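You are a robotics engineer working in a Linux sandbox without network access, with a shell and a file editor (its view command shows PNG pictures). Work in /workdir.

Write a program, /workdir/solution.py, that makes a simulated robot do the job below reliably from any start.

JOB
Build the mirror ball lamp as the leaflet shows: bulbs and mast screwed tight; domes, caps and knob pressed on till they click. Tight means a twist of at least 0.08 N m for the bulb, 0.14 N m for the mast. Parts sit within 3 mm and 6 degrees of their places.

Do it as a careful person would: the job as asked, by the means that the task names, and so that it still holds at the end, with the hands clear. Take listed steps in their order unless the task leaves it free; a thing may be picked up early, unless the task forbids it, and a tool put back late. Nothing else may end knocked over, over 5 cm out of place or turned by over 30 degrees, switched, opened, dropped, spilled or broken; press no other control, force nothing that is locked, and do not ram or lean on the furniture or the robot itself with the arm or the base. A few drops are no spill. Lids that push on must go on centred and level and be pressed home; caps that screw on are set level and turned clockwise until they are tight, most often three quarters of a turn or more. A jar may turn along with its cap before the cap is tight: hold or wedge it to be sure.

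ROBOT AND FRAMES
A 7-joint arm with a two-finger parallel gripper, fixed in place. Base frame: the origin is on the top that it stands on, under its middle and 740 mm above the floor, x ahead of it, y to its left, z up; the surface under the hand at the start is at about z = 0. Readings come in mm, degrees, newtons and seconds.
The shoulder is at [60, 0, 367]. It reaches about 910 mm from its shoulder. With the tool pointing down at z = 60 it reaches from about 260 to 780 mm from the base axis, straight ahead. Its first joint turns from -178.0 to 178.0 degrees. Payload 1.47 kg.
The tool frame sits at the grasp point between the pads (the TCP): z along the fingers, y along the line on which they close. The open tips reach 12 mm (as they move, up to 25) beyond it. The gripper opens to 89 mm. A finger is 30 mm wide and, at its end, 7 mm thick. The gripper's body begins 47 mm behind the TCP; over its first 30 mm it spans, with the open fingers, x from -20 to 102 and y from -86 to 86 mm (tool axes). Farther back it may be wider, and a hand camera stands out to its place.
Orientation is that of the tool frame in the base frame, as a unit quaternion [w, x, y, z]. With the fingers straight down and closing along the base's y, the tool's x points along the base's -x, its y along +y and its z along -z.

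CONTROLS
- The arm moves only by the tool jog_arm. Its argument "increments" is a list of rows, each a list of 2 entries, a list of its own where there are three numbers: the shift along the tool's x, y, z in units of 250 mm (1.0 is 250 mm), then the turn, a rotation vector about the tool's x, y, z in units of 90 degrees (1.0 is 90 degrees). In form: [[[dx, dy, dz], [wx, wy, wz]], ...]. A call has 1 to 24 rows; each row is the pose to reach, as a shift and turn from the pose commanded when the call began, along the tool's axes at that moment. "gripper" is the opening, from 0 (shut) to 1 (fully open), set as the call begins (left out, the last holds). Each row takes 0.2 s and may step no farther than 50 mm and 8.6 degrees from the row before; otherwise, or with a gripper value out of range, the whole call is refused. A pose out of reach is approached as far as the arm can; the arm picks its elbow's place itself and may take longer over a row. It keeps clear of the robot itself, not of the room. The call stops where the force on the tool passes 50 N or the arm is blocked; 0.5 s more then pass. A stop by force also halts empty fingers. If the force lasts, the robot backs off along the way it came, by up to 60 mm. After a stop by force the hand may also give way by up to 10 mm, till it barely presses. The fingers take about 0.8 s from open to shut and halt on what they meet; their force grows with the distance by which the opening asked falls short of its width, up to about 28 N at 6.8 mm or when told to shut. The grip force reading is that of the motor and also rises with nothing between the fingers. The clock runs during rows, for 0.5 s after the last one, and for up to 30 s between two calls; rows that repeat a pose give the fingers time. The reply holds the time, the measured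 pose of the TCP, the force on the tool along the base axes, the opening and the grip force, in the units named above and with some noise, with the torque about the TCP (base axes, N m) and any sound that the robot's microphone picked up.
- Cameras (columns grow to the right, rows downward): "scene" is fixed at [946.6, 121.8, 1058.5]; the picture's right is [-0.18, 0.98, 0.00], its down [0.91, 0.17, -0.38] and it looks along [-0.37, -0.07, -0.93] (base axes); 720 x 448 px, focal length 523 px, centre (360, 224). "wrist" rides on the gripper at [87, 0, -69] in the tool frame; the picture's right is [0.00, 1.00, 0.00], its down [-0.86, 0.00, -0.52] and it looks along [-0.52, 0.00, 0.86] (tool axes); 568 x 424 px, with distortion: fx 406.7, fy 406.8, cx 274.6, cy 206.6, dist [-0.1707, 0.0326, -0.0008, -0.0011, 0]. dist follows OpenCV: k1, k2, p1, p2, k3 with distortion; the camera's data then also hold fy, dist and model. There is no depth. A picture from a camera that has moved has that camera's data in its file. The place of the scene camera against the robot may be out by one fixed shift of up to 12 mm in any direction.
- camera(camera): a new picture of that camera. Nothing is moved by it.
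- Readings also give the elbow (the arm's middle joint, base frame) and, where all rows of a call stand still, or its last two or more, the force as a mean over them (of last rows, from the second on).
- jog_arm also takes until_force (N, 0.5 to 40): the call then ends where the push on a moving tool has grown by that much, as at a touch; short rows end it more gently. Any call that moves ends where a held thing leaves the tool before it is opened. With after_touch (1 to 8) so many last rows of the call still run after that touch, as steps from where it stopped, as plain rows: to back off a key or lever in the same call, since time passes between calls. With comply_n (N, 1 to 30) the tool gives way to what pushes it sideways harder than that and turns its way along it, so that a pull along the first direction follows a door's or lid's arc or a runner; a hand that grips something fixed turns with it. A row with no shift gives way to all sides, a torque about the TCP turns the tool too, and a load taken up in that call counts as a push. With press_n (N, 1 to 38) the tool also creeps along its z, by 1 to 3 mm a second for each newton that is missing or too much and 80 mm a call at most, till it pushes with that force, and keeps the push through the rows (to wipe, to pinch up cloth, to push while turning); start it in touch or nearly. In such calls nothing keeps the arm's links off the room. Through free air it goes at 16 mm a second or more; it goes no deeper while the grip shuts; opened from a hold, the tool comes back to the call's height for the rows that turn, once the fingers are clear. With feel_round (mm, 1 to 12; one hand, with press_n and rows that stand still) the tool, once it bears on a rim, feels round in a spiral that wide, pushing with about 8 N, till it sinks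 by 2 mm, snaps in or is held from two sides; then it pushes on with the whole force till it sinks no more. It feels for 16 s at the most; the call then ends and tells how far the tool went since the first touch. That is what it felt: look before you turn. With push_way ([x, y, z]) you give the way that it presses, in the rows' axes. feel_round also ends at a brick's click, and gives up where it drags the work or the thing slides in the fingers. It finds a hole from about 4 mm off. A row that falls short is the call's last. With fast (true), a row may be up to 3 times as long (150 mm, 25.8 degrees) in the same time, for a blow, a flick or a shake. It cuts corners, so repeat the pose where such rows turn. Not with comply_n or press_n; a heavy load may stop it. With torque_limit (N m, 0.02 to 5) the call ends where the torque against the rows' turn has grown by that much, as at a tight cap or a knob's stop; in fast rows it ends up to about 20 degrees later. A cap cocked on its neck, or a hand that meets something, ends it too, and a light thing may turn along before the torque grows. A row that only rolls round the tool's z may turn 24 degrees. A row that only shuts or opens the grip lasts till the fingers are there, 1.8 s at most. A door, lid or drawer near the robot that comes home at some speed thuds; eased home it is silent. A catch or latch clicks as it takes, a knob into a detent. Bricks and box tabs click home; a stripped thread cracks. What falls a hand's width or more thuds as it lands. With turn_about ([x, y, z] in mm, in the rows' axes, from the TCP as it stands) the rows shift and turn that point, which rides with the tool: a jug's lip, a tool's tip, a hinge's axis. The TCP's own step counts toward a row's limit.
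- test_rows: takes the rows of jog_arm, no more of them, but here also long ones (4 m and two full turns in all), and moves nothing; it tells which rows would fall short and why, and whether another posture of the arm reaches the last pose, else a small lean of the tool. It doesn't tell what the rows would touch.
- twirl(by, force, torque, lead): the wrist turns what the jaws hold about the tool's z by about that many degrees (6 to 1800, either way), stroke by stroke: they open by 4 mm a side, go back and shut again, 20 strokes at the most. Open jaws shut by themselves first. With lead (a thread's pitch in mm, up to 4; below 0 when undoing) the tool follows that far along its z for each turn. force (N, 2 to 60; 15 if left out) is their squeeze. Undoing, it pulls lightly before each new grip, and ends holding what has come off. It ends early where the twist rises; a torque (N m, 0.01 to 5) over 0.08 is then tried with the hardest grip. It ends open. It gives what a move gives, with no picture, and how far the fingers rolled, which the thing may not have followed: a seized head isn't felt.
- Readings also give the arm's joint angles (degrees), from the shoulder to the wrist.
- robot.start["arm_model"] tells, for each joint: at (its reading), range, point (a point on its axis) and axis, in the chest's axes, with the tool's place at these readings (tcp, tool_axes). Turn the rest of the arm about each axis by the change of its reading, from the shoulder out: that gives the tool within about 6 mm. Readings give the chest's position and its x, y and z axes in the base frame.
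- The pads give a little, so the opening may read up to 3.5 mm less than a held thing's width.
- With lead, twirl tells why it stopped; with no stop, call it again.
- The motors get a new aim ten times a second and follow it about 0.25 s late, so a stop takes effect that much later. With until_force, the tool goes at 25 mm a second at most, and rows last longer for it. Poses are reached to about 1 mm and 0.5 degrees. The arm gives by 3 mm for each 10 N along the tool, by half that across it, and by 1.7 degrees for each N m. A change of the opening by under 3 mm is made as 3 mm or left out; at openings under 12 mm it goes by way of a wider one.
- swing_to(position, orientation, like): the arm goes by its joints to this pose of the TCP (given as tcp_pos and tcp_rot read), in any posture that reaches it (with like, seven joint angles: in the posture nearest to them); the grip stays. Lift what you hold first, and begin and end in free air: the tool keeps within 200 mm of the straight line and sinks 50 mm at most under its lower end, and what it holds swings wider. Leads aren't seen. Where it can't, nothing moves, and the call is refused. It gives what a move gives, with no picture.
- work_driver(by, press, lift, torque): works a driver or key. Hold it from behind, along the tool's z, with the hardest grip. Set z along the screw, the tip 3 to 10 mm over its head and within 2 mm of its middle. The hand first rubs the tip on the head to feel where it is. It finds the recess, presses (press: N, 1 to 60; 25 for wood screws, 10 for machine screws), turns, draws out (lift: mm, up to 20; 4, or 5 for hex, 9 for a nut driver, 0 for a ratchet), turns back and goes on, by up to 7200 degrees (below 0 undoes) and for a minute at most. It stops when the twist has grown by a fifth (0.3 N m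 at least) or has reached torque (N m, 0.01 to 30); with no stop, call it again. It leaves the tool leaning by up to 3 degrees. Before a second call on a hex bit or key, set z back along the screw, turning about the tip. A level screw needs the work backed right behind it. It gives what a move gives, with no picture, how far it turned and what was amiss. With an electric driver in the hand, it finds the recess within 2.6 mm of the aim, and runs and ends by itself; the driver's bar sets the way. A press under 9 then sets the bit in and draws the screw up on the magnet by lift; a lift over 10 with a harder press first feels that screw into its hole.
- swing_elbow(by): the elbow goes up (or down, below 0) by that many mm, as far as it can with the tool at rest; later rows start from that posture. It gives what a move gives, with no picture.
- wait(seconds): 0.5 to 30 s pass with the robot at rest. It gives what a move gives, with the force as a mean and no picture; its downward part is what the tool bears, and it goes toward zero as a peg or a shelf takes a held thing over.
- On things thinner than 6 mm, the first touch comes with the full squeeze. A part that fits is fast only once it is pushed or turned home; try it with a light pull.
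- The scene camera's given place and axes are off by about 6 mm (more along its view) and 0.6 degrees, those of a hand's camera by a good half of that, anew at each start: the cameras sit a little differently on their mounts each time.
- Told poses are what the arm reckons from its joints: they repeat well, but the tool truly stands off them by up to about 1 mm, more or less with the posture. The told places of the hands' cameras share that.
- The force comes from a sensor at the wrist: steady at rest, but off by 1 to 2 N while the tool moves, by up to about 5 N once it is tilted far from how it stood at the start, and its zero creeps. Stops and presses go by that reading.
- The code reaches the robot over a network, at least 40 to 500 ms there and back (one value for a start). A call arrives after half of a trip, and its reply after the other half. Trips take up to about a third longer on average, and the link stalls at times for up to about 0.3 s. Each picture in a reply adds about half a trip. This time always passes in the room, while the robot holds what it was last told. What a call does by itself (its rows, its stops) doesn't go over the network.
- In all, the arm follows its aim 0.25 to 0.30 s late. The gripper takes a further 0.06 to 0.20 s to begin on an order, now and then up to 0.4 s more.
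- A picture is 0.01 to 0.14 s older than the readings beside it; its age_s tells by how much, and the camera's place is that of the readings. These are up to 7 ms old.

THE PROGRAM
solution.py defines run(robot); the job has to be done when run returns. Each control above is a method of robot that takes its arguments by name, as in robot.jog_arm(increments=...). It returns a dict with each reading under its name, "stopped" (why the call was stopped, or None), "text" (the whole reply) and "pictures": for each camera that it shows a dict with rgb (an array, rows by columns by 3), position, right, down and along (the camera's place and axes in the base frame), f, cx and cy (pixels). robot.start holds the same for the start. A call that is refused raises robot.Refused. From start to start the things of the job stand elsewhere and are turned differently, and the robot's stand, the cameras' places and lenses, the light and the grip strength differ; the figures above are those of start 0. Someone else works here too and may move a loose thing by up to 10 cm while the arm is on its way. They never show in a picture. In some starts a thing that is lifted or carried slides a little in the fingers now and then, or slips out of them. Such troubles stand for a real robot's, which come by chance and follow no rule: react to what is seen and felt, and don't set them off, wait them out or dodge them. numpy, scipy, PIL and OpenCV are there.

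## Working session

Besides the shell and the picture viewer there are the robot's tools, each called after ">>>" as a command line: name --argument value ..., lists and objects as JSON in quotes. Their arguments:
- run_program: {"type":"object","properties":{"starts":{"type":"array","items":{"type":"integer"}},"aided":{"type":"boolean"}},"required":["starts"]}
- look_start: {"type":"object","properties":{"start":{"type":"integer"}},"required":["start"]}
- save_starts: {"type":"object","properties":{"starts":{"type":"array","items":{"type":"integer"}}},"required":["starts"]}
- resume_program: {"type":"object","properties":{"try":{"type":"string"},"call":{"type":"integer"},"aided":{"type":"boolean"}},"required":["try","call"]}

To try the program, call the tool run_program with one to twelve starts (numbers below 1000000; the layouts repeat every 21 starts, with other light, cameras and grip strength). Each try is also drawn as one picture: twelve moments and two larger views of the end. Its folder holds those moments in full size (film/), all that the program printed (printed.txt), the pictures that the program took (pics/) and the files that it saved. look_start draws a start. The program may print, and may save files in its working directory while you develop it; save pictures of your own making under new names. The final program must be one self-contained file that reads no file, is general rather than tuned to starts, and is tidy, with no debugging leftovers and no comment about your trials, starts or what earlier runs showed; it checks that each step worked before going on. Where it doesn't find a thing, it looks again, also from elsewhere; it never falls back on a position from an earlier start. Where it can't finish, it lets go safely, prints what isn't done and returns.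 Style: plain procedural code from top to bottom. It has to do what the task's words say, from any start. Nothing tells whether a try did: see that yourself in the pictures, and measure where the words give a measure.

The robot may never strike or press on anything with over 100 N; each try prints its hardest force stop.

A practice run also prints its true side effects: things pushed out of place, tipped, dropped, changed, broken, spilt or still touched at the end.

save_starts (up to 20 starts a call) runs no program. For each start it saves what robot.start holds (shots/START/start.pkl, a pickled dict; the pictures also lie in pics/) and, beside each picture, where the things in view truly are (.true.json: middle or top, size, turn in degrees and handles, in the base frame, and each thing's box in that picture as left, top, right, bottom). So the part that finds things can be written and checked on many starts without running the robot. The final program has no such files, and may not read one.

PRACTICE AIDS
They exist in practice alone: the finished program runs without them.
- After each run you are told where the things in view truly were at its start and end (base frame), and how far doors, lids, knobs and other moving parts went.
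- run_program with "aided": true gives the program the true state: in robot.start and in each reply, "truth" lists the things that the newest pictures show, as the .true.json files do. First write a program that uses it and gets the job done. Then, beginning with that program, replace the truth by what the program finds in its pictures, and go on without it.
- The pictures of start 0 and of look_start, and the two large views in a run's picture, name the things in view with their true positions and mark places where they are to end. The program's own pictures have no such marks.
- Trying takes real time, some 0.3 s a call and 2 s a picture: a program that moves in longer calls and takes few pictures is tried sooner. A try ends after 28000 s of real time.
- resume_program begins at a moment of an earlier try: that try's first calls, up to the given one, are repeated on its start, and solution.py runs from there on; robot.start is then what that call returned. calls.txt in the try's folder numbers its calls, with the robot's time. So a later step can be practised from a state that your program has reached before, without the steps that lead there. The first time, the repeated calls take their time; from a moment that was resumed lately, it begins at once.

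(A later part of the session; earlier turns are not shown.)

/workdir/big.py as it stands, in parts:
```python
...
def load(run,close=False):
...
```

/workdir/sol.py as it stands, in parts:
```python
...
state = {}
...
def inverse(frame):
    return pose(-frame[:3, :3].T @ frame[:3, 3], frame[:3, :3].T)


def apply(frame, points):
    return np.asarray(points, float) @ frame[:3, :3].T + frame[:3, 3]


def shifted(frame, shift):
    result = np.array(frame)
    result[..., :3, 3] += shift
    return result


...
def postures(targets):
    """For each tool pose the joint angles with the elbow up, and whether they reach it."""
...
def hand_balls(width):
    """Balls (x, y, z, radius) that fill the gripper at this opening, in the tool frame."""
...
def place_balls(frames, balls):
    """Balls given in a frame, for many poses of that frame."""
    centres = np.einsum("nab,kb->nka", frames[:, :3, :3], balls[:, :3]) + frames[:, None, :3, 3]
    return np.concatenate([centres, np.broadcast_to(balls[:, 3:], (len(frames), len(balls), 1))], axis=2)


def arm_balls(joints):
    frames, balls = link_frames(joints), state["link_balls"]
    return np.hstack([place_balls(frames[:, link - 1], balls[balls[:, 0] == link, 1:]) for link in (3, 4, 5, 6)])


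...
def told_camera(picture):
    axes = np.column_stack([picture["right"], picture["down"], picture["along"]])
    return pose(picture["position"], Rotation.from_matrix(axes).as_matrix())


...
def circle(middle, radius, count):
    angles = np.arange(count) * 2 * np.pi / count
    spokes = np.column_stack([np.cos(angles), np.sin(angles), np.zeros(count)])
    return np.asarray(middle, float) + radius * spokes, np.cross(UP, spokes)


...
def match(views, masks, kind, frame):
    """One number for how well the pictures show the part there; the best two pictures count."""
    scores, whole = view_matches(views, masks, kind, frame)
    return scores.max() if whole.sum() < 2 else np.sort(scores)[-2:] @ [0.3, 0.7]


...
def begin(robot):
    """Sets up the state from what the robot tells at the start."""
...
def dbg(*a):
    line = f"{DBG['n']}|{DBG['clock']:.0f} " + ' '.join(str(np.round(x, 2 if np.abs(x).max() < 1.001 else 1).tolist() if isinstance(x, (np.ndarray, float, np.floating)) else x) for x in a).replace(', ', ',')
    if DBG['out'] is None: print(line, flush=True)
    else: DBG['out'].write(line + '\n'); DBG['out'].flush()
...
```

```bash
cd /workdir; ls runs/051_start248/pics | sed -n '1,400p' | grep png | tail -50 | tr '\n' ' '; cat runs/051_start248/pics/1008_wrist.json; cat sheet.py; cat build.sh; cat final.py; cat empty.py
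```

```text
542_wrist.png 548_wrist.png 554_wrist.png 567_wrist.png 577_wrist.png 604_wrist.png 629_wrist.png 639_wrist.png 643_wrist.png 646_wrist.png 651_wrist.png 655_wrist.png 659_wrist.png 678_wrist.png 688_wrist.png 709_wrist.png 728_wrist.png 731_wrist.png 733_wrist.png 738_wrist.png 746_wrist.png 755_wrist.png 784_wrist.png 817_wrist.png 819_wrist.png 821_wrist.png 824_wrist.png 843_wrist.png 870_wrist.png 874_wrist.png 877_wrist.png 881_wrist.png 900_wrist.png 925_wrist.png 930_wrist.png 948_wrist.png 957_wrist.png 961_wrist.png 963_wrist.png 966_wrist.png 968_wrist.png 970_wrist.png 972_wrist.png 975_wrist.png 979_wrist.png 982_wrist.png 984_wrist.png 986_wrist.png 989_wrist.png 999_wrist.png {"position": [371.0, 274.9, 82.5], "right": [-0.5016, 0.8651, 0.0007], "down": [0.1634, 0.094, 0.9821], "along": [0.8496, 0.4927, -0.1884], "f": 406.7, "cx": 274.6, "cy": 206.6, "fy": 406.8, "dist": [-0.1707, 0.0326, -0.0008, -0.0011, 0], "model": "radial", "age_s": 0.042}"""sheet.py RUNDIR n0 n1: the program's own pictures between two file numbers -> tmp/o.png"""
import sys, os, glob, cv2, numpy as np
d, n0, n1 = "runs/" + sys.argv[1], int(sys.argv[2]), int(sys.argv[3])
ns = sorted(n for n in (int(os.path.basename(f).split("_")[0]) for f in glob.glob(d + "/pics/*_wrist.png")) if n0 <= n <= n1)[:30]
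tiles = []
for n in ns:
    im = cv2.resize(cv2.imread(f"{d}/pics/{n:03d}_wrist.png"), (256, 191), interpolation=cv2.INTER_AREA)
    cv2.putText(im, f"{n}", (3, 14), 0, 0.5, (0, 255, 255), 1); tiles.append(im)
while len(tiles) % 5: tiles.append(tiles[0] * 0)
cv2.imwrite("tmp/o.png", np.vstack([np.hstack(tiles[i:i + 5]) for i in range(0, len(tiles), 5)]))
#!/bin/bash
# usage: build.sh experiment-file [checkpoint]
cd /workdir
cat $(ls src/[a-y]*_*.py | LC_ALL=C sort) src/z_dbg.py > sol.py
cat sol.py $1 > solution.py
if [ -n "$2" ]; then echo "CKPT = '$(base64 -w0 $2)'" >> solution.py; fi
python3 -c "import ast;ast.parse(open('solution.py').read())"
"""final.py [out]: the stripped program"""
import glob, re, sys, ast
text = ''.join(open(f).read() for f in sorted(glob.glob('/workdir/src/[a-y]*_*.py')))
out = []
for line in text.splitlines():
    if '# DBG:' in line: out.append(line.split('# DBG:')[1])
    elif '# DBG' not in line: out.append(line)
text = '\n'.join(out).rstrip() + '\n'
assert not re.search('dbg', text, re.I)
tree = ast.parse(text)
names = [n.id for n in ast.walk(tree) if isinstance(n, ast.Name) and isinstance(n.ctx, ast.Load)]
defined = [n.name for n in tree.body if isinstance(n, (ast.FunctionDef, ast.ClassDef))]
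for n in tree.body:
    if isinstance(n, ast.Assign): defined += [m.id for t in n.targets for m in ast.walk(t) if isinstance(m, ast.Name)]
    if isinstance(n, (ast.Import, ast.ImportFrom)): defined += [a.asname or a.name for a in n.names]
print('unused:', [d for d in defined if d not in names])
for f in [n for n in tree.body if isinstance(n, ast.FunctionDef)]:
    st = {n.id for n in ast.walk(f) if isinstance(n, ast.Name) and isinstance(n.ctx, ast.Store)} | {a.arg for a in f.args.args}
    ld = {n.id for n in ast.walk(f) if isinstance(n, ast.Name) and isinstance(n.ctx, ast.Load)}
    if st - ld - {'_'}: print('unused local', f.name, st - ld - {'_'})
print('long:', [(i + 1, len(l)) for i, l in enumerate(text.splitlines()) if len(l) > 120], 'lines', text.count('\n'))
open(sys.argv[1] if len(sys.argv) > 1 else '/workdir/solution.py', 'w').write(text)
```

```bash
cd /workdir; export PYTHONPATH=.:$PYTHONPATH; cat $(ls src/[a-y]*_*.py | LC_ALL=C sort) src/z_dbg.py > sol.py; python3 - <<'E'
import json
for t in json.load(open('shots/248/pics/000_scene.true.json')) if isinstance(json.load(open('shots/248/pics/000_scene.true.json')),list) else json.load(open('shots/248/pics/000_scene.true.json')).get('things',[]):
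    print({k:v for k,v in t.items() if k!='box'})
E
python3 - <<'E'
import json,glob,os,pickle,numpy as np
from sol import *
st=pickle.load(open('shots/248/start.pkl','rb'))
class R: start=st
begin(R)
fs=sorted((int(os.path.basename(f).split('_')[0]),f) for f in glob.glob('runs/051_start248/pics/*_wrist.json'))
for n,f in fs:
    if n<920: continue
    c=json.load(open(f))
    tool=told_camera(c)@inverse(state['told_mount'])
    q,ok=postures(tool[None])
    print(n,np.round(tool[:3,3]),'z',np.round(tool[:3,2],2),'x',np.round(tool[:3,0],2),np.round(q[0]),ok)
E
```

```text
{'name': 'lamp base', 'centre': [389.0, 106.0, 33.0], 'size': [220.0, 190.0, 65.0], 'yaw': 45.0, 'tilt': 0, 'foot_top_z': [0.0, 65.0]}
{'name': 'reflector', 'centre': [231.0, -45.0, 8.0], 'size': [39.0, 39.0, 15.0], 'yaw': 63.0, 'tilt': 0, 'foot_top_z': [0.0, 15.0]}
{'name': 'reflector', 'centre': [225.0, -233.0, 8.0], 'size': [39.0, 39.0, 15.0], 'yaw': -173.0, 'tilt': 0, 'foot_top_z': [0.0, 15.0]}
{'name': 'reflector', 'centre': [310.0, -311.0, 8.0], 'size': [39.0, 39.0, 15.0], 'yaw': -151.0, 'tilt': 0, 'foot_top_z': [0.0, 15.0]}
{'name': 'reflector', 'centre': [299.0, -183.0, 8.0], 'size': [39.0, 39.0, 15.0], 'yaw': 65.0, 'tilt': 0, 'foot_top_z': [0.0, 15.0]}
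{'name': 'fuse', 'centre': [586.0, 73.0, 21.0], 'size': [6.0, 6.0, 32.0], 'yaw': 45.0, 'tilt': 0, 'foot_top_z': [5.0, 37.0]}
{'name': 'collar', 'centre': [584.0, 373.0, 7.0], 'size': [32.0, 32.0, 13.0], 'yaw': -1.0, 'tilt': 0, 'foot_top_z': [0.0, 13.0]}
{'name': 'mirror ball', 'centre': [763.0, 281.0, 45.0], 'size': [77.0, 77.0, 90.0], 'yaw': 112.0, 'tilt': 0, 'foot_top_z': [0.0, 90.0]}
{'name': 'bulb', 'centre': [314.0, -73.0, 13.0], 'size': [26.0, 26.0, 58.0], 'yaw': 20.0, 'tilt': 92, 'foot_top_z': [-5.0, 32.0]}
{'name': 'red dome', 'centre': [275.0, 209.0, 25.0], 'size': [51.0, 51.0, 75.0], 'yaw': 167.0, 'tilt': 90, 'foot_top_z': [0.0, 51.0]}
{'name': 'bulb', 'centre': [395.0, -191.0, 13.0], 'size': [26.0, 26.0, 58.0], 'yaw': 52.0, 'tilt': 92, 'foot_top_z': [-2.0, 28.0]}
{'name': 'yellow dome', 'centre': [434.0, 307.0, 25.0], 'size': [51.0, 51.0, 75.0], 'yaw': 165.0, 'tilt': 90, 'foot_top_z': [0.0, 51.0]}
{'name': 'bulb', 'centre': [483.0, -143.0, 13.0], 'size': [26.0, 26.0, 58.0], 'yaw': -133.0, 'tilt': 92, 'foot_top_z': [-3.0, 29.0]}
{'name': 'green dome', 'centre': [146.0, -157.0, 25.0], 'size': [51.0, 51.0, 75.0], 'yaw': 176.0, 'tilt': 90, 'foot_top_z': [0.0, 51.0]}
{'name': 'bulb', 'centre': [511.0, 241.0, 13.0], 'size': [26.0, 26.0, 58.0], 'yaw': -20.0, 'tilt': 92, 'foot_top_z': [-1.0, 27.0]}
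{'name': 'blue dome', 'centre': [212.0, 40.0, 25.0], 'size': [51.0, 51.0, 75.0], 'yaw': -137.0, 'tilt': 90, 'foot_top_z': [0.0, 51.0]}
925 [441. -47. 114.] z [-0.66  0.67 -0.34] x [-0.24  0.24  0.94] [ -31.   58.   12.   84.   16.  104. -159.] [ True]
930 [582. 373. 107.] z [ 0. -0. -1.] x [-0.5   0.87 -0.  ] [ 36.  49.  -0.  82.  -0.  49. -84.] [ True]
948 [388. 106. 268.] z [ 0.    0.01 -1.  ] x [-0.86  0.5   0.  ] [  18.  -20.   -0.  147.    0.   53. -132.] [ True]
957 [386. 106. 256.] z [ 0.  0. -1.] x [-0.86  0.5  -0.  ] [  18.  -20.    0.  149.   -0.   50. -132.] [ True]
961 [559. 260. 181.] z [-0. -0. -1.] x [-0.87  0.5   0.  ] [  27.   28.    0.  105.    0.   48. -123.] [ True]
963 [581. 222. 169.] z [-0.25  0.44 -0.86] x [-0.43  0.74  0.51] [   5.   37.   10.   95.   27.   61. -123.] [ True]
966 [514. 229. 166.] z [ 0.51  0.22 -0.83] x [ 0.86 -0.13  0.49] [ 36.  17.  -7. 146.   5. -16.  28.] [ True]
968 [520. 239. 294.] z [ 0.44  0.26 -0.86] x [0.74 0.43 0.51] [ 27.  -3.   0. 140.   6.  13.  -8.] [ True]
970 [508. 290. 292.] z [-0.16  0.1  -0.98] x [-0.85  0.49  0.18] [  27.   18.    2.   99.    9.   68. -124.] [ True]
972 [533. 203. 164.] z [-0.44  0.26 -0.86] x [-0.74  0.43  0.51] [   9.   37.    6.   93.   18.   73. -144.] [ True]
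975 [484. 187. 166.] z [ 0.24  0.36 -0.9 ] x [0.85 0.36 0.38] [  7.   9.  18. 142.  59.  12. -57.] [ True]
979 [515. 240. 122.] z [-0.17 -0.13 -0.98] x [ 0.78  0.58 -0.21] [ 29.  34.  -1. 105.  -2.  54.  -7.] [ True]
982 [536. 256. 112.] z [-0.42 -0.3  -0.86] x [ 0.7   0.49 -0.52] [30. 56. -1. 67. -2. 88. -5.] [ True]
984 [490. 225. 170.] z [ 0.27  0.16 -0.95] x [0.82 0.48 0.32] [ 26.  11.   2. 141.   4.  10.  -6.] [ True]
986 [544. 244. 165.] z [-0.44  0.03 -0.9 ] x [-0.74  0.55  0.38] [  20.   44.    3.   80.    9.   80. -127.] [ True]
989 [503. 232. 124.] z [-0.04 -0.03 -1.  ] x [ 0.8   0.6  -0.05] [ 28.  26.  -0. 119.  -0.  38.  -8.] [ True]
999 [522. 362. 105.] z [ 0.4   0.24 -0.88] x [0.76 0.44 0.47] [ 48.  35.  -9. 124.  -0.  -7.  12.] [ True]
1008 [466. 329. 101.] z [ 0.64  0.37 -0.67] x [-0.58 -0.34 -0.74] [  65.   43.  -21.  143.    5.  -48. -161.] [ True]
1012 [519. 316. 161.] z [-0.    0.51 -0.86] x [-0.    0.86  0.51] [  8.  26.  21. 119.  42.  28. -99.] [ True]
1014 [535. 378. 166.] z [-0.31 -0.11 -0.94] x [-0.95  0.06  0.3 ] [  36.   54.    2.   60.    4.   84. -142.] [ True]
1024 [498. 322. 295.] z [ 0.25  0.45 -0.86] x [0.43 0.75 0.51] [ 28.   2.   6. 130.  34.  23. -54.] [ True]
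1026 [476. 410. 290.] z [-0.23 -0.14 -0.96] x [-0.97  0.08  0.22] [  43.   39.    1.   66.    3.   91. -133.] [ True]
1028 [559. 336. 160.] z [-0.44  0.26 -0.86] x [-0.75  0.42  0.51] [  20.   52.    8.   69.   19.   78. -132.] [ True]
1030 [511. 320. 162.] z [ 0.24  0.37 -0.9 ] x [0.85 0.37 0.38] [ 12.  23.  24. 130.  19.   5. -12.] [ True]
1034 [463. 352.  99.] z [ 0.74  0.08 -0.67] x [-0.6  -0.38 -0.71] [ 105.   57.  -49.  136.   20.  -20. -145.] [ True]
1038 [523. 357. 124.] z [ 0.06  0.04 -1.  ] x [0.88 0.47 0.07] [ 38.  35.  -0. 105.  -1.  36.  10.] [ True]
1045 [525. 361. 107.] z [-0.04  0.   -1.  ] x [ 1.   -0.01 -0.04] [37. 41.  1. 97.  1. 44. 37.] [ True]
1055 [461. 339.  97.] z [ 0.73  0.24 -0.64] x [-0.67  0.09 -0.74] [  74.   46.  -19.  139.   30.  -45. -146.] [ True]
1061 [495. 324. 294.] z [ 0.26  0.44 -0.86] x [0.43 0.74 0.51] [ 29.   2.   6. 131.  33.  22. -53.] [ True]
1063 [474. 412. 290.] z [-0.23 -0.15 -0.96] x [-0.97  0.08  0.22] [  43.   39.    1.   65.    3.   91. -133.] [ True]
1066 [555. 340. 160.] z [-0.45  0.26 -0.86] x [-0.75  0.42  0.51] [  20.   51.    8.   70.   19.   77. -132.] [ True]
1068 [506. 324. 162.] z [ 0.25  0.37 -0.9 ] x [0.85 0.36 0.38] [ 12.  22.  24. 131.  18.   4. -11.] [ True]
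1073 [465. 383. 101.] z [ 0.68 -0.24 -0.69] x [-0.73 -0.09 -0.68] [ 87.  43. -35. 115. -51.  29. -73.] [ True]
1108 [ 279. -189.  102.] z [-0.    0.94 -0.34] x [-0.01  0.34  0.94] [ -77.   45.   15.  114.   18.   87. -163.] [ True]
1117 [ 294. -187.  180.] z [-0.15  0.09 -0.98] x [ 0.85 -0.49 -0.18] [-38. -10.   0. 153.  -2.  47.  -6.] [ True]
1134 [388. 110. 342.] z [-0.12 -0.13 -0.98] x [ 0.7   0.69 -0.18] [ 21. -17.   0. 130.  -4.  76. -22.] [ True]
1139 [319.  71. 335.] z [-0.16  0.46 -0.87] x [0.62 0.74 0.28] [ -4. -33.  -2. 148.  25.  80. -67.] [ True]
1144 [423.  58. 344.] z [-0.07 -0.51 -0.86] x [-0.98  0.21 -0.05] [  26.   -8.   -0.  125.  -26.   82. -134.] [ True]
1147 [447.  47. 341.] z [ 0.13 -0.11 -0.99] x [-0.76  0.63 -0.17] [  10.  -21.    0.  137.   -9.   58. -126.] [ True]
1158 [438.  56. 285.] z [ 0.13 -0.11 -0.99] x [-0.76  0.63 -0.16] [  11.  -18.    0.  144.  -10.   48. -122.] [ True]
1161 [641. 203. 107.] z [ 0. -0. -1.] x [-0.71  0.71 -0.  ] [  19.   44.   -0.   91.   -0.   45. -116.] [ True]
1176 [449.  45. 267.] z [-0.  0. -1.] x [ 0.41  0.91 -0.  ] [  7. -10.   0. 139.   0.  52. -59.] [ True]
1198 [449.  46. 302.] z [ 0.   -0.01 -1.  ] x [ 0.42  0.91 -0.01] [  7. -13.   0. 135.  -1.  58. -58.] [ True]
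1200 [427.   9. 396.] z [ 0.26  0.44 -0.86] x [0.43 0.74 0.51] [-12. -31.  -3. 140.  32.  65. -87.] [ True]
```

View /workdir/runs/051_start248/film.png

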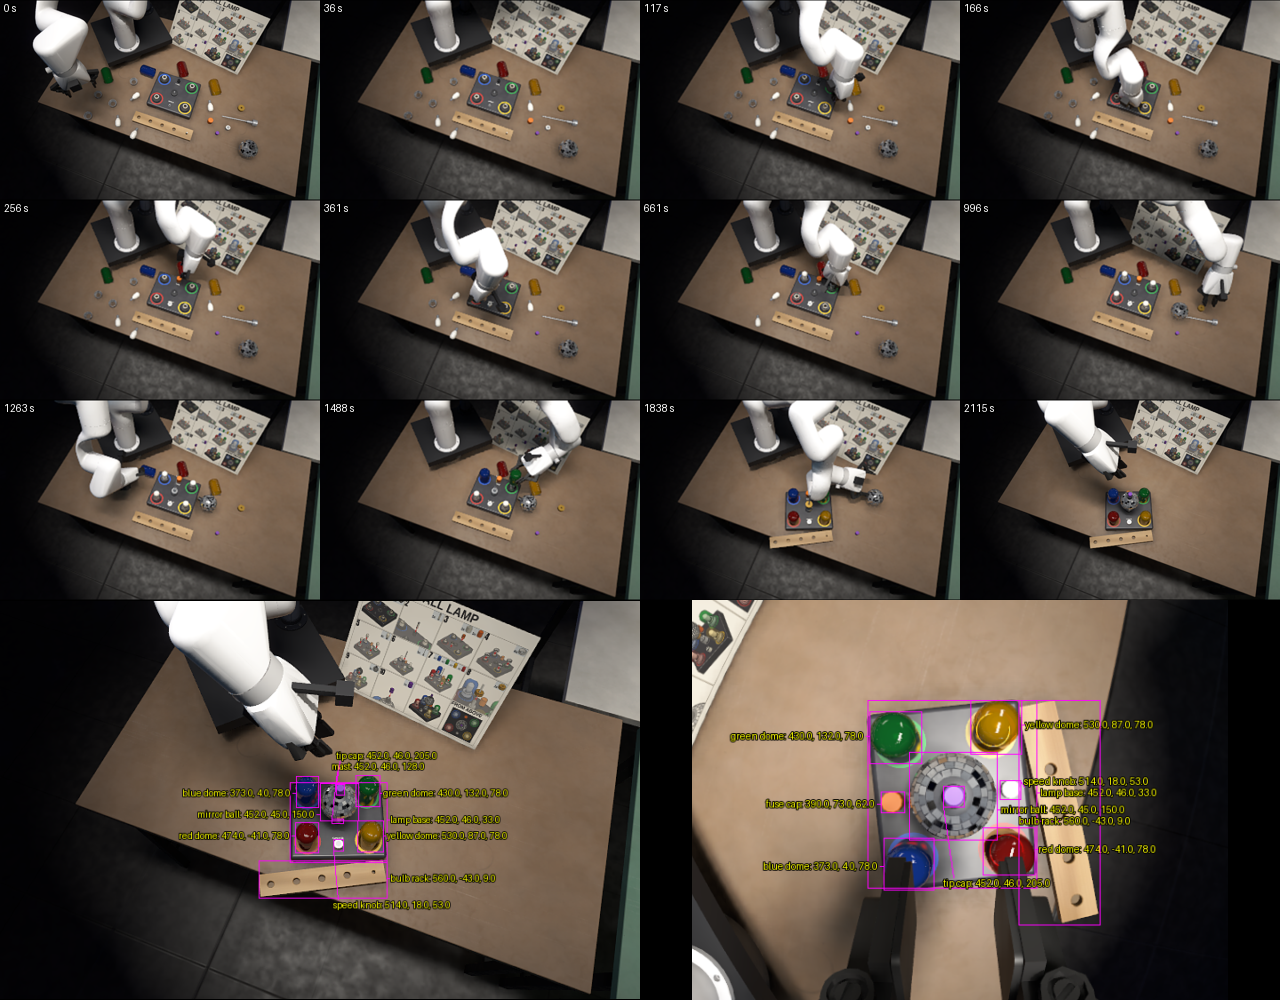

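```bash
cd /workdir; export PYTHONPATH=.:$PYTHONPATH; ls runs/051_start248/film; python3 - <<'E'
import json,glob,os,pickle,numpy as np,cv2
from sol import *
st=pickle.load(open('shots/248/start.pkl','rb'))
class R: start=st
begin(R)
c=json.load(open('runs/051_start248/pics/1008_wrist.json'))
tool=told_camera(c)@inverse(state['told_mount'])
q,ok=postures(tool[None])
b=arm_balls(q)[0]
print(np.round(b))
sc=st['pictures']['scene']
cam=told_camera(sc)
fs=sorted(glob.glob('runs/051_start248/film/*'))
print(fs)
f=[x for x in fs if '1838' in x or '10' in os.path.basename(x)[:2]]
print(f)
E
```

```text
00_0s.png
01_36s.png
02_117s.png
03_166s.png
04_256s.png
05_361s.png
06_661s.png
07_996s.png
08_1263s.png
09_1488s.png
10_1838s.png
11_2115s.png
[[ 77.  37. 411.  62.]
 [ 88.  59. 438.  62.]
 [ 99.  81. 464.  62.]
 [109. 103. 490.  62.]
 [120. 125. 517.  62.]
 [130. 147. 543.  62.]
 [233. 156. 567.  55.]
 [243. 172. 529.  55.]
 [254. 187. 490.  55.]
 [264. 203. 451.  55.]
 [245. 239. 441.  50.]
 [250. 232. 407.  50.]
 [255. 225. 373.  50.]
 [255. 225. 373.  38.]
 [275. 203. 350.  38.]
 [294. 180. 327.  38.]
 [314. 157. 303.  38.]
 [314. 157. 303.  38.]
 [320. 149. 267.  38.]
 [326. 141. 231.  38.]
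 [311. 156. 225.  44.]
 [289. 180. 217.  44.]
 [266. 204. 209.  44.]
 [300. 233. 273.  42.]
 [320. 245. 253.  42.]
 [339. 256. 233.  42.]
 [358. 267. 213.  42.]
 [270. 200. 210.  44.]
 [284. 220. 239.  44.]
 [298. 241. 268.  44.]]
['runs/051_start248/film/00_0s.png', 'runs/051_start248/film/01_36s.png', 'runs/051_start248/film/02_117s.png', 'runs/051_start248/film/03_166s.png', 'runs/051_start248/film/04_256s.png', 'runs/051_start248/film/05_361s.png', 'runs/051_start248/film/06_661s.png', 'runs/051_start248/film/07_996s.png', 'runs/051_start248/film/08_1263s.png', 'runs/051_start248/film/09_1488s.png', 'runs/051_start248/film/10_1838s.png', 'runs/051_start248/film/11_2115s.png']
['runs/051_start248/film/10_1838s.png']
```

```bash
cd /workdir; export PYTHONPATH=.:$PYTHONPATH; python3 - <<'E'
import json,glob,os,pickle,numpy as np,cv2
from sol import *
st=pickle.load(open('shots/248/start.pkl','rb'))
class R: start=st
begin(R)
c=json.load(open('runs/051_start248/pics/1008_wrist.json'))
tool=told_camera(c)@inverse(state['told_mount'])
tool=shifted(tool,50*tool[:3,2])
q,ok=postures(tool[None])
print(q)
b=np.vstack([arm_balls(q)[0],place_balls(tool[None],hand_balls(60))[0]])
sc=st['pictures']['scene']
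cam=told_camera(sc)
im=cv2.imread('runs/051_start248/film/10_1838s.png'); print(im.shape)
im=cv2.resize(im,(1440,896))
im2=im.copy()
for x in b:
    p=apply(inverse(cam),x[:3])
    u=(p[:2]/p[2]*sc['f']+[sc['cx'],sc['cy']])*2
    cv2.circle(im2,tuple(int(v) for v in u),int(2*x[3]*sc['f']/p[2]),(0,0,255),1)
cv2.imwrite('tmp/o.png',np.hstack([im[:700,500:1200],im2[:700,500:1200]]))
E
```

```text
[[  61.56085643   51.15058338  -20.0074923   132.44705256    3.95373513
   -46.81666647 -158.89280955]]
(400, 640, 3)
```

View /workdir/tmp/o.png

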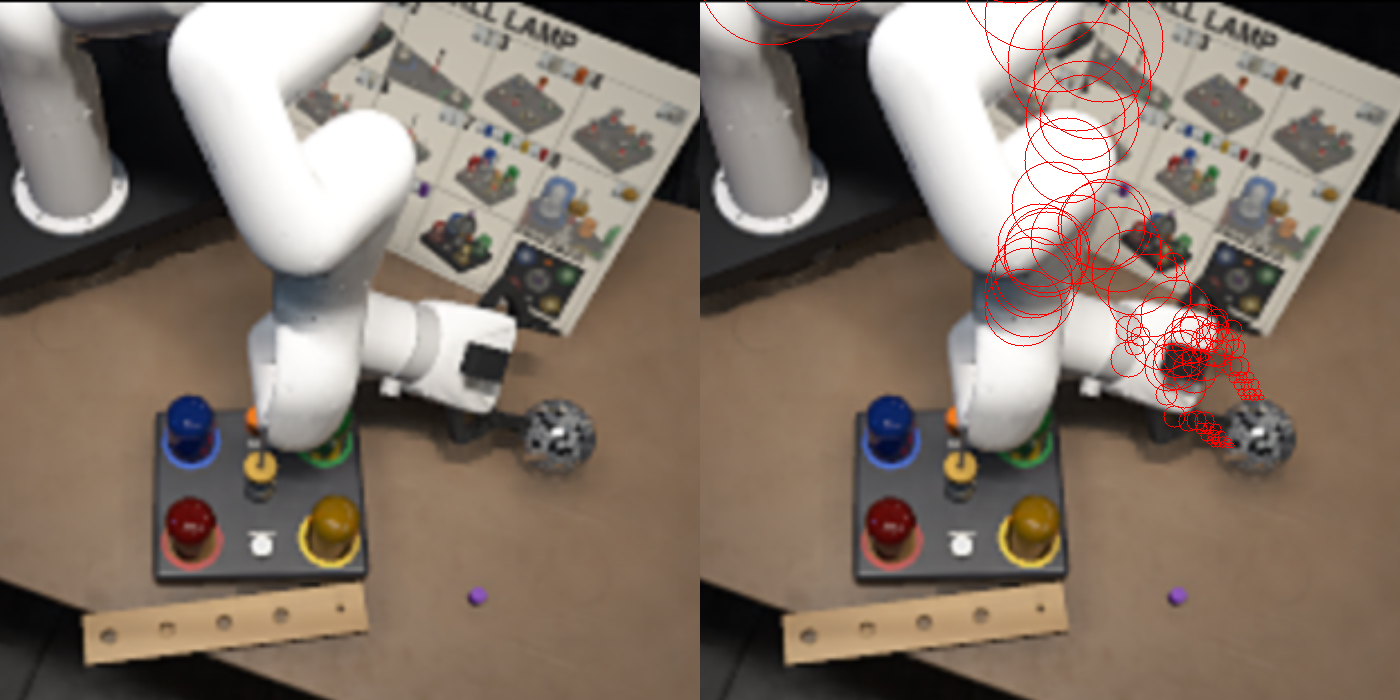

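```bash
cd /workdir; export PYTHONPATH=.:$PYTHONPATH; awk '$2>930 && $2<1300 && $4=="camera"{printf "%s:%s ", $1,$2}' runs/051_start248/calls.txt; echo; ls runs/051_start248/pics | grep wrist.png | sort -n | awk -F_ '$1>470 && $1<740{printf "%s ", $1}'; python3 sheet.py 051_start248 490 690
```

```text
445:944.0 447:946.8 449:949.1 451:952.2 455:963.8 460:974.2 463:980.3 466:984.7 468:987.7 470:996.1 472:1001.3 475:1006.2 495:1030.4 501:1036.6 507:1042.7 519:1059.3 528:1136.2 555:1171.9 579:1206.6 589:1220.2 593:1228.5 596:1232.1 600:1271.2 604:1280.5 608:1284.8 
477 484 486 488 491 493 495 497 501 506 509 512 514 517 519 522 542 548 554 567 577 604 629 639 643 646 651 655 659 678 688 709 728 731 733 738 
```

View /workdir/tmp/o.png

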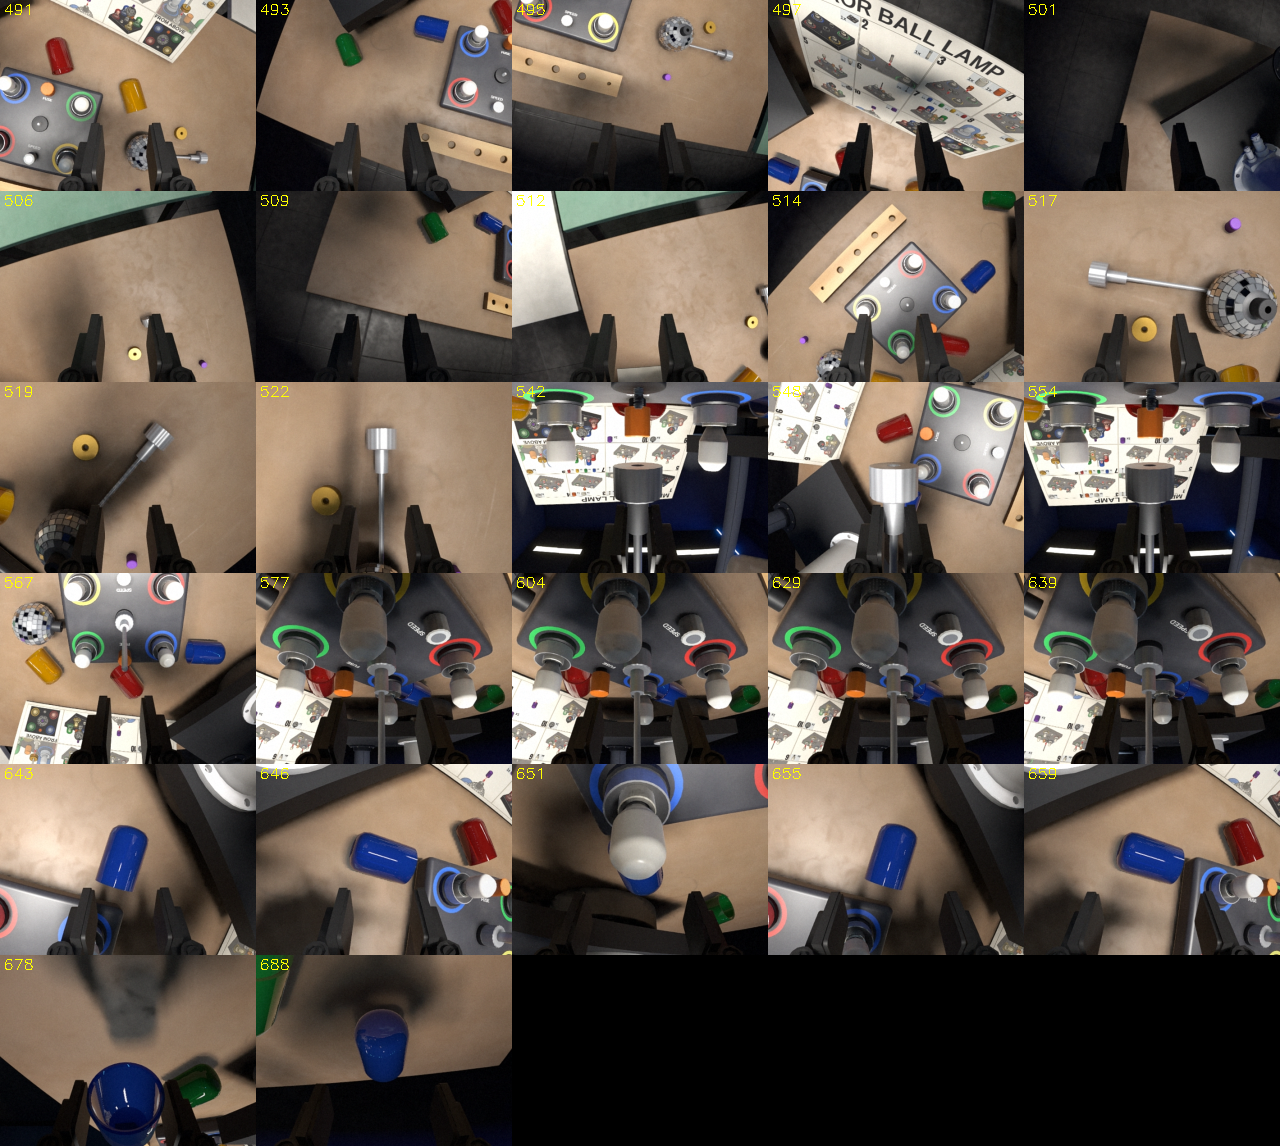

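```bash
cd /workdir; export PYTHONPATH=.:$PYTHONPATH; python3 - <<'E'
import glob,re,collections
HUES=('blue dome','green dome','yellow dome','red dome','fuse cap','collar','top cap')
count=dict(reflector=4,bulb=4)
n=0;miss=collections.Counter(); turns=[]
for f in sorted(glob.glob('runs/0[3-5]*_start*/dbg.txt')):
    L=open(f).read().splitlines()
    first=next((i for i,l in enumerate(L) if 'checkpoint before 0' in l),None)
    if first is not None:
        got=False
        for l in L[:first]:
            m=re.match(r'\S+ assign ([a-z ]+) \[(.*?)\]$',l)
            if m:
                got=True
                k=m[1]; s=[float(x) for x in m[2].split(',') if x]+[0]*4
                c=count.get(k,1)
                if s[c-1]<=(0.33 if k in HUES else 0.5): miss[k]+=1; print(f,k,s[:c+1])
        n+=got
    for i,l in enumerate(L):
        m=re.match(r'\S+ refit ([a-z ]+) (\[.*?\]) turn (\S+) score (\S+)',l)
        if m and float(m[3])>5 and float(m[3])<=30 and i+1<len(L) and 'TROUBLE' not in L[i+1] and 'refit' not in L[i+1]: turns.append((m[1],float(m[3])))
print(n,miss)
c=collections.defaultdict(list)
for k,t in turns: c[k].append(t)
for k in c: print(k,len(c[k]),sorted(c[k])[-12:])
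E
grep -l "blocked" runs/0[3-5]*/printed.txt | head -20; grep -h "blocked" runs/0[3-5]*/printed.txt | cut -c1-140 | sort | uniq -c
```

```text
runs/043_start168/dbg.txt mast [0.48, 0.42]
runs/049_start214/dbg.txt mast [0.45, 0.34]
runs/049_start220/dbg.txt bulb [0.88, 0.82, 0.81, 0.5, 0.29]
runs/050_start236/dbg.txt mast [0.34, 0.32]
100 Counter({'mast': 3, 'bulb': 1})
bulb 30 [7.8, 8.1, 8.1, 8.2, 8.3, 8.3, 8.4, 8.7, 10.1, 10.1, 10.2, 12.7]
green dome 1 [5.4]
mast 1 [8.9]
fuse 4 [5.3, 5.4, 5.6, 6.0]
reflector 1 [5.7]
collar 1 [9.2]
ball 1 [5.2]
runs/030_start115/printed.txt
runs/051_start248/printed.txt
      2 ball: a move was stopped: stopped in row 7: the arm was blocked (forearm on something outside); the commanded pose is now the measured one
      1 the arm was stopped on its way: the arm was blocked; the commanded pose is now the measured one
```

```bash
cd /workdir; cat src/e_finding.py; cat ed.py
```

```text
# ---------------------------------------------------------------- finding things in pictures

CELL = 4.0
STAND = dict(kind="stand", pose=np.eye(4))
ON_TABLE = np.array([8, 8, 0.7, 0.2, 0.2, 8])  # How far a fit may stray: freely along the table, hardly off it.


def marks_of(kind):
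    """What a big thing shows from above: (colour, height, spots in its frame, weight)."""
    if kind == "lamp":
        return [(colour, PLATE_TOP, circle((*spot, 0), radius, count)[0], weight / 4)
                for colour, spot in SOCKETS.items() for radius, count, weight in ((28, 12, 1), (38, 6, -1))]
    if kind == "rack":
        corners = np.array([(-1, -1, 0), (1, -1, 0), (1, 1, 0), (-1, 1, 0)])
        rims = [("wood", RACK_TOP, polygon(corners * [RACK_HALF[0] + more, RACK_HALF[1] + more, 0], 18)[0]
                 + [RACK_MIDDLE, 0, 0], weight) for more, weight in ((-6, 1), (6, -1))]
        holes = np.c_[RACK_HOLES, np.zeros(4)]
        return rims + [("hole", RACK_TOP, holes, 0.6), ("hole", RACK_TOP, holes + [29, 0, 0], -0.6)]
    marks = []
    for share in (0.05, 0.3, 0.55, 0.8):
        across = np.array([-1, -0.96, -0.5, 0, 0.5, 0.96, 1]) * (LEAFLET_HALF_WIDTH - 8)
        beside = np.array([-1, 1]) * (LEAFLET_HALF_WIDTH + 10)
        marks += [("paper", share * LEAFLET_TOP, np.c_[xs, 0 * xs + share * LEAFLET_BACK, 0 * xs], weight)
                  for xs, weight in ((across, 0.25), (beside, -0.12))]
    before = np.c_[across, 0 * across - 10, 0 * across]
    return marks + [("paper", 0, before, -0.4), ("table", 0, before, 0.2)]


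def overhead(views, colour, points):
    """How much of this colour the pictures show at these points, on average."""
    total, count = np.zeros(points.shape[:-1], np.float32), np.zeros(points.shape[:-1], np.float32)
    for view in views:
        pixels = project(view, points)
        seen = shown(view, pixels)
        total += seen * sample(view["colours"][colour], pixels)
        count += seen
    return total / np.maximum(count, 1)


def likely_places(views, kind):
    """A few poses on the table at which the marks of a big thing match best, and how well they do."""
    low, high = state["table"][:, :2].min(axis=0) - 60, state["table"][:, :2].max(axis=0) + 60
    xs, ys = np.meshgrid(np.arange(low[0], high[0], CELL), np.arange(low[1], high[1], CELL), indexing="ij")
    marks, border, middle = marks_of(kind), 70, np.multiply(bounds_of(kind)[0], [1, 1, 0])
    layers = {(colour, height): np.pad(overhead(views, colour, np.dstack([xs, ys, 0 * xs + height])), border)
              for colour, height in {mark[:2] for mark in marks}}
    scores, yaws = np.full(xs.shape, -np.inf), np.zeros(xs.shape)
    for yaw in range(0, 360, 3):
        score = np.zeros(xs.shape, np.float32)
        for colour, height, spots, weight in marks:
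            for i, j in np.rint((spots - middle) @ turn(UP, yaw).T / CELL).astype(int)[:, :2] + border:
                score += layers[colour, height][i:i + xs.shape[0], j:j + xs.shape[1]] * (weight / len(spots))
        yaws[score > scores] = yaw
        scores = np.maximum(scores, score)
    scores[inland(np.dstack([xs, ys])) <= 0] = -np.inf
    places = []
    for _ in range(5):
        best = scores.argmax()
        frame = pose([xs.flat[best], ys.flat[best], 0], turn(UP, yaws.flat[best])) @ pose(-middle)
        places.append((frame, scores.max()))
        scores[np.hypot(xs - xs.flat[best], ys - ys.flat[best]) < 45] = -np.inf
    return places


def fit_big(views, kind, frame):
    """Fits the lamp, the rack or the leaflet to the pictures, and tells how much of its edges they then show."""
    pivot = pose(apply(frame, bounds_of(kind)[0]) * [1, 1, 0])
    frame = fit_pose(views, kind, frame, ON_TABLE, pivot, 7)
    edges, colours, shares = np.array([likeness(view, kind, frame) for view in views]).T
    edges *= 0.4 + 0.6 * ramp(colours, 0.2, 0.7)
    return frame, (edges @ shares + (edges * shares).max()) / (shares.sum() + 1.3)


def locate_big(views, kind):
    """The pose of the lamp, the rack or the leaflet, and how well its colours and edges bear that out."""
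    places = likely_places(views, kind)
    DBG['places'] = places  # DBG
    if kind == "rack":
        places += [(frame @ pose([2 * RACK_MIDDLE, 0, 0], turn(UP, 180)), marks) for frame, marks in places]
    elif kind == "leaflet":  # Its print holds many edges that a fit may settle on.
        places = [(frame @ pose([x, y, 0]), marks)
                  for frame, marks in places[:3] for x in (-16, -5, 5, 16) for y in (-5, 0, 5, 10)]
    else:
        places = places[:1]
    fits = [(*fit_big(views, kind, frame), marks) for frame, marks in places]
    DBG['fits'] = fits  # DBG
    frame, edges, marks = max(fits, key=lambda fit: fit[1] * fit[2])
    dbg('big', kind, frame[:2, 3], edges, marks) if DBG['out'] else None  # DBG
    return fit_big(views, kind, frame)[0], edges * marks


def ground_points(view, pixels, height):
    """Where the rays of these pixels meet the level plane at this height."""
    rays = cv2.undistortPoints(np.asarray(pixels, float).reshape(-1, 1, 2), view["lens"], np.array(view["dist"], float))
    rays = np.c_[rays[:, 0], np.ones(len(rays))] @ view["pose"][:3, :3].T
    return view["pose"][:3, 3] + rays * (height - view["pose"][2, 3]) / np.minimum(rays[:, 2:], -0.05)


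def inland(points):
    """How far these points are from the table's edge; below 0 beyond it."""
    edges = ConvexHull(state["table"][:, :2]).equations
    return -(points[..., :2] @ edges[:, :2].T + edges[:, 2]).max(axis=-1)


def over(thing, points, margin=0.0):
    """Whether these points are above the lamp's base or the rack, or at most that far beyond its edge."""
    return distance_to(thing["kind"], apply(inverse(thing["pose"]), np.reshape(points, (-1, 3))) * [1, 1, 0]) < margin


def scan(view, kind, rise, floor, hidden, wanted):
    """Rough poses at which the picture seems to show the part resting at this rise and height, best first.

    wanted(points) tells which places count.
    """
    height = floor + middle_of(kind, resting_pose(kind, (0, 0), rise, 0))[2]
    size = pixel_size(view, ground_points(view, view["lens"][:2, 2], height)[0])
    colour = colour_map(view, kind).astype(np.float32)
    hollow = max(PARTS[kind].get("bore", (0,))[0], 2) / size
    gate = cv2.morphologyEx(((colour > 0.5) & ~hidden).astype(np.uint8), cv2.MORPH_OPEN, np.ones((3, 3)))
    gate = (cv2.dilate(gate, np.ones((2 * int(hollow) + 1,) * 2)) > 0) & ~hidden
    stride = max(2, round(min(radius_of(kind) / 6, 3) / size))
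    pixels = np.argwhere(gate[::stride, ::stride])[:, ::-1] * stride
    if not len(pixels):
        return []
    spots = ground_points(view, pixels, height)
    pixels, spots = pixels[wanted(spots)], spots[wanted(spots)]
    layers = [*np.moveaxis(cv2.GaussianBlur(view["grain"], (0, 0), 0.6 * stride), 2, 0), cv2.blur(colour, (3, 3)), 1]
    border = 250
    across, slanting, colour, visible = (np.pad(layer * ~hidden, border).astype(np.float32).ravel() for layer in layers)
    place = np.array([1, hidden.shape[1] + 2 * border])  # From a pixel to its place in these flat layers.
    yaws = [0] if abs(rise) == 90 else np.linspace(0, 360, int(max(length_of(kind), 44) * 0.55), endpoint=False)
    frames = [shifted(resting_pose(kind, (0, 0), rise, yaw), UP * floor) for yaw in yaws]
    scores, best_yaws = np.full(len(pixels), -np.inf), np.zeros(len(pixels))
    tiles = pixels // 96 @ [1, 100]
    for tile in np.unique(tiles):
        inside = np.flatnonzero(tiles == tile)
        spot, starts = spots[inside].mean(axis=0), (pixels[inside, None] + border) @ place
        middle = project(view, spot)
        for yaw, frame in zip(yaws, frames):
            spacing = (length_of(kind) + 2 * radius_of(kind)) / 22
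            points, tangents, inner = edges_of(kind, shifted(frame, spot * [1, 1, 0]), view, spacing)
            edges, normals = edge_pixels(view, points, tangents)
            edges, inner = (starts + np.rint(part - middle).astype(int).clip(-border, border) @ place
                            for part in (edges, project(view, inner[::2])))
            along = across[edges] @ doubled(normals)[:, 0] + slanting[edges] @ doubled(normals)[:, 1]
            score = (1.5 * along / (visible[edges].sum(axis=1) + 0.2 * len(points))
                     + 0.6 * colour[inner].sum(axis=1) / (visible[inner].sum(axis=1) + 0.1 * len(points)))
            better = score > scores[inside]
            scores[inside[better]], best_yaws[inside[better]] = score[better], yaw
    found = []
    while len(scores) and scores.max() > 0.6 and len(found) < (12 if floor else 3) + PARTS[kind]["count"]:
        best = scores.argmax()
        found.append((scores[best], shifted(resting_pose(kind, spots[best], rise, best_yaws[best]), UP * floor)))
        scores[np.linalg.norm(spots - spots[best], axis=1) < max(radius_of(kind), length_of(kind) / 3)] = 0
    return found


def share_in_view(view, hidden, kind, frame):
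    return shown(view, project(view, edges_of(kind, frame, view, 1.5)[0]), hidden).mean()


def on_its_side(kind, frame):
    """Whether the part lies so that it looks nearly the same end for end."""
    return abs(frame[2, 2]) < 0.2 and "mouth" in PARTS[kind] and kind != "ball"


def ball_axis(views, masks, frame):
    """The axis of the ball, which may rest at any slope.

    The joints between its mirrors run round the axis and along it; at the end with the stem no table shows.
    """
    middle, radius = apply(frame, UP * BALL_MIDDLE), radius_of("ball")
    heights, yaws = np.linspace(1, -1, 1400), 137.508 * np.arange(1400)
    ways = np.array([heading(yaw) * np.sqrt(1 - height ** 2) + UP * height for yaw, height in zip(yaws, heights)])
    axes, scores = ways[heights > 0], 0
    for view, hidden in zip(views, masks):
        seen = shown(view, project(view, middle + radius * ways), hidden)
        facing = ways[seen & (ways @ unit(view["pose"][:3, 3] - middle) > 0.5)]
        spots = np.tile(facing, (len(axes), 1))
        round_it = np.cross(np.repeat(axes, len(facing), axis=0), spots)
        for tangents in (round_it, np.cross(round_it, spots)):
            pixels, normals = edge_pixels(view, middle + radius * spots, tangents)
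            agree = ramp((sample(view["grain"], pixels) * doubled(normals)).sum(axis=1), 0.4, 1)
            scores += agree.reshape(len(axes), len(facing)).sum(axis=1)
    DBG['ball'] = (np.sort(scores)[[-1, 350]], axes[scores.argmax()])  # DBG
    aligned = axes * np.sign(axes @ axes[scores.argmax()])[:, None]
    ends = np.outer([1, -1], unit((scores > 0.97 * scores.max()) @ aligned))
    stems = 0.1 * ends @ frame[:3, 2] - 9 * (ends[:, 2] < -0.7)
    for view, hidden in zip(views, masks):
        pixels = project(view, middle + ends * (length_of("ball") - BALL_MIDDLE - 3))
        free = shown(view, pixels, hidden | cover(view, np.array([[*middle, radius]])))
        stems += free * (1 - 2 * sample(view["colours"]["table"], pixels))
    DBG['stems'] = stems  # DBG
    return UP if ends[stems.argmax(), 2] > 0.97 else ends[stems.argmax()]


def settled(kind, frame, rise, floor):
    """The pose that a part near this pose takes when it rests at this rise on a floor of this height."""
    resting = resting_pose(kind, middle_of(kind, frame), rise, np.degrees(np.arctan2(frame[1, 2], frame[0, 2])))
    return pose(resting[:3, 3] + UP * floor, swing_onto(frame[:3, 2], resting[:3, 2]) @ frame[:3, :3])


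def fit_resting(views, masks, kind, frame, either_way=True):
    """Fits a part that rests on the table, or less evenly on something else. Tells how well the pictures show it.

    Of several ways in which it may rest, a less common one has to match clearly better.
    """
    if kind == "ball":
        centre = apply(frame, UP * BALL_MIDDLE)
        frame = pose(centre, axes_from(ball_axis(views, masks, frame))) @ pose(-UP * BALL_MIDDLE)
    middle, upright, rise = middle_of(kind, frame), abs(frame[2, 2]) > 0.95, 90 - angle_between(frame[:3, 2], UP)
    pivot = pose(middle, np.eye(3) if upright else axes_from(UP, frame[:3, 2]))
    spread = [6, 6, 0.2, 0.3, 0.3, 0.01] if upright else [6, 6, 0.2, 0.01, 3 if kind == "bulb" else 0.3, 10]
    raised = (frame - settled(kind, frame, rise, 0))[2, 3]
    floor = min([0.0, *FLOORS.values()], key=lambda height: abs(height - raised))
    rises = [rise] if kind == "ball" else resting_rises(kind, True)
    leaning = np.abs(np.subtract(rises, rise)).min() > (13 if kind == "bulb" else 5)
    guesses = [(settled(kind, frame, other, floor), spread)
               for other in rises if abs(other - rise) < 40 and not leaning]
    if leaning or floor:
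        guesses.append((frame, np.maximum(spread, [0, 0, 3, 6 * upright, 6, 0])))
    ways = [np.eye(4)]
    if either_way and on_its_side(kind, frame):
        ways += [pose([0, 0, length_of(kind) * share], turn([1, 0, 0], 180)) for share in (0.92, 1, 1.08)]
    reach, fits = np.clip(4 / min(pixel_size(view, middle) for view in views), 3, 9), []
    for rank, (guess, spread) in enumerate(guesses):
        for way in ways:
            fitted = fit_pose(views, kind, guess @ way, spread, pivot, reach, masks)
            fits.append((fitted, match(views, masks, kind, fitted) - 0.06 * rank))
    return max(fits, key=lambda fit: fit[1])


def view_matches(views, masks, kind, frame):
    """How well each picture shows the part there, and in which it is wholly in view. A mere speck counts less."""
    edges, colour, share = np.array([likeness(view, kind, frame, mask) for view, mask in zip(views, masks)]).T
    outlines = [cv2.convexHull(project(view, edges_of(kind, frame, view, 1.5)[0]).astype(np.float32)) for view in views]
    size = ramp(np.array([cv2.arcLength(outline, True) for outline in outlines]), -25, 45)
    return edges * (0.4 + 0.6 * ramp(colour, 0.2, 0.8)) * ramp(share, 0.2, 0.8) * size, share > 0.7


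def match(views, masks, kind, frame):
    """One number for how well the pictures show the part there; the best two pictures count."""
    scores, whole = view_matches(views, masks, kind, frame)
    return scores.max() if whole.sum() < 2 else np.sort(scores)[-2:] @ [0.3, 0.7]


def detect(views, kind, rises, wanted, base=None):
    """The poses at which the pictures show parts of this kind apart from the known things, with their match.

    They rest at these rises on the table, or on the lamp or the rack if that is given as their base.
    What only a few of the pictures show counts less.
    """
    floor = FLOORS[base["kind"]] if base else 0.0
    masks = [view["hidden"] | silhouettes(view, obstacles([base]) + [STAND], 2) for view in views]
    rough = [guess for view, mask in zip(views, masks) for rise in rises
             for guess in scan(view, kind, rise, floor, mask, wanted)]
    middles, axes = (np.array([point_of(frame) for _, frame in rough]).reshape(-1, 3)
                     for point_of in (functools.partial(middle_of, kind), lambda frame: frame[:3, 2]))
    alike = (np.linalg.norm(middles[:, None] - middles, axis=2) < 6) & (angle_between(axes[:, None], axes) < 20)
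    fitted, tried = [], []
    for i in np.argsort(-0.08 * np.minimum(alike.sum(axis=1), 4) - [score for score, _ in rough]):
        if len(tried) <= (12 if base else 2) * len(rises) + 3 * PARTS[kind]["count"] and not alike[i, tried].any():
            tried.append(i)
            shares = np.array([share_in_view(view, mask, kind, rough[i][1]) for view, mask in zip(views, masks)])
            seeing = [(views[k], masks[k]) for k in np.argsort(-shares, kind="stable") if shares[k] > 0.3]
            if seeing:
                frame, score = fit_resting(*zip(*seeing[:3]), kind, rough[i][1])
                scores, whole = view_matches(*zip(*seeing), kind, frame)
                fitted.append((frame, score * (1 - 0.4 * (whole & (scores < score / 2)).sum() / max(whole.sum(), 1))))
    found = []
    for frame, score in sorted(fitted, key=lambda fit: -fit[1]):
        core = place_balls(frame[None], part_balls(kind) * [1, 1, 1, 0.5])
        if clearance(core, obstacles() + [dict(kind=kind, pose=other) for other, _ in found], table=False)[0] > -2:
            found.append((frame, score))
    return found


def sub(path, old, new, count=1):
    path='/workdir/src/'+path+'.py' if '/' not in path else path
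    s=open(path).read()
    assert s.count(old)>=1, (path, old)
    open(path,'w').write(s.replace(old,new,count))
def between(path, a, b, new):
    path='/workdir/src/'+path+'.py' if '/' not in path else path
    s=open(path).read(); i=s.index(a); j=s.index(b,i+1) if b else len(s)
    open(path,'w').write(s[:i]+new+s[j:])
```

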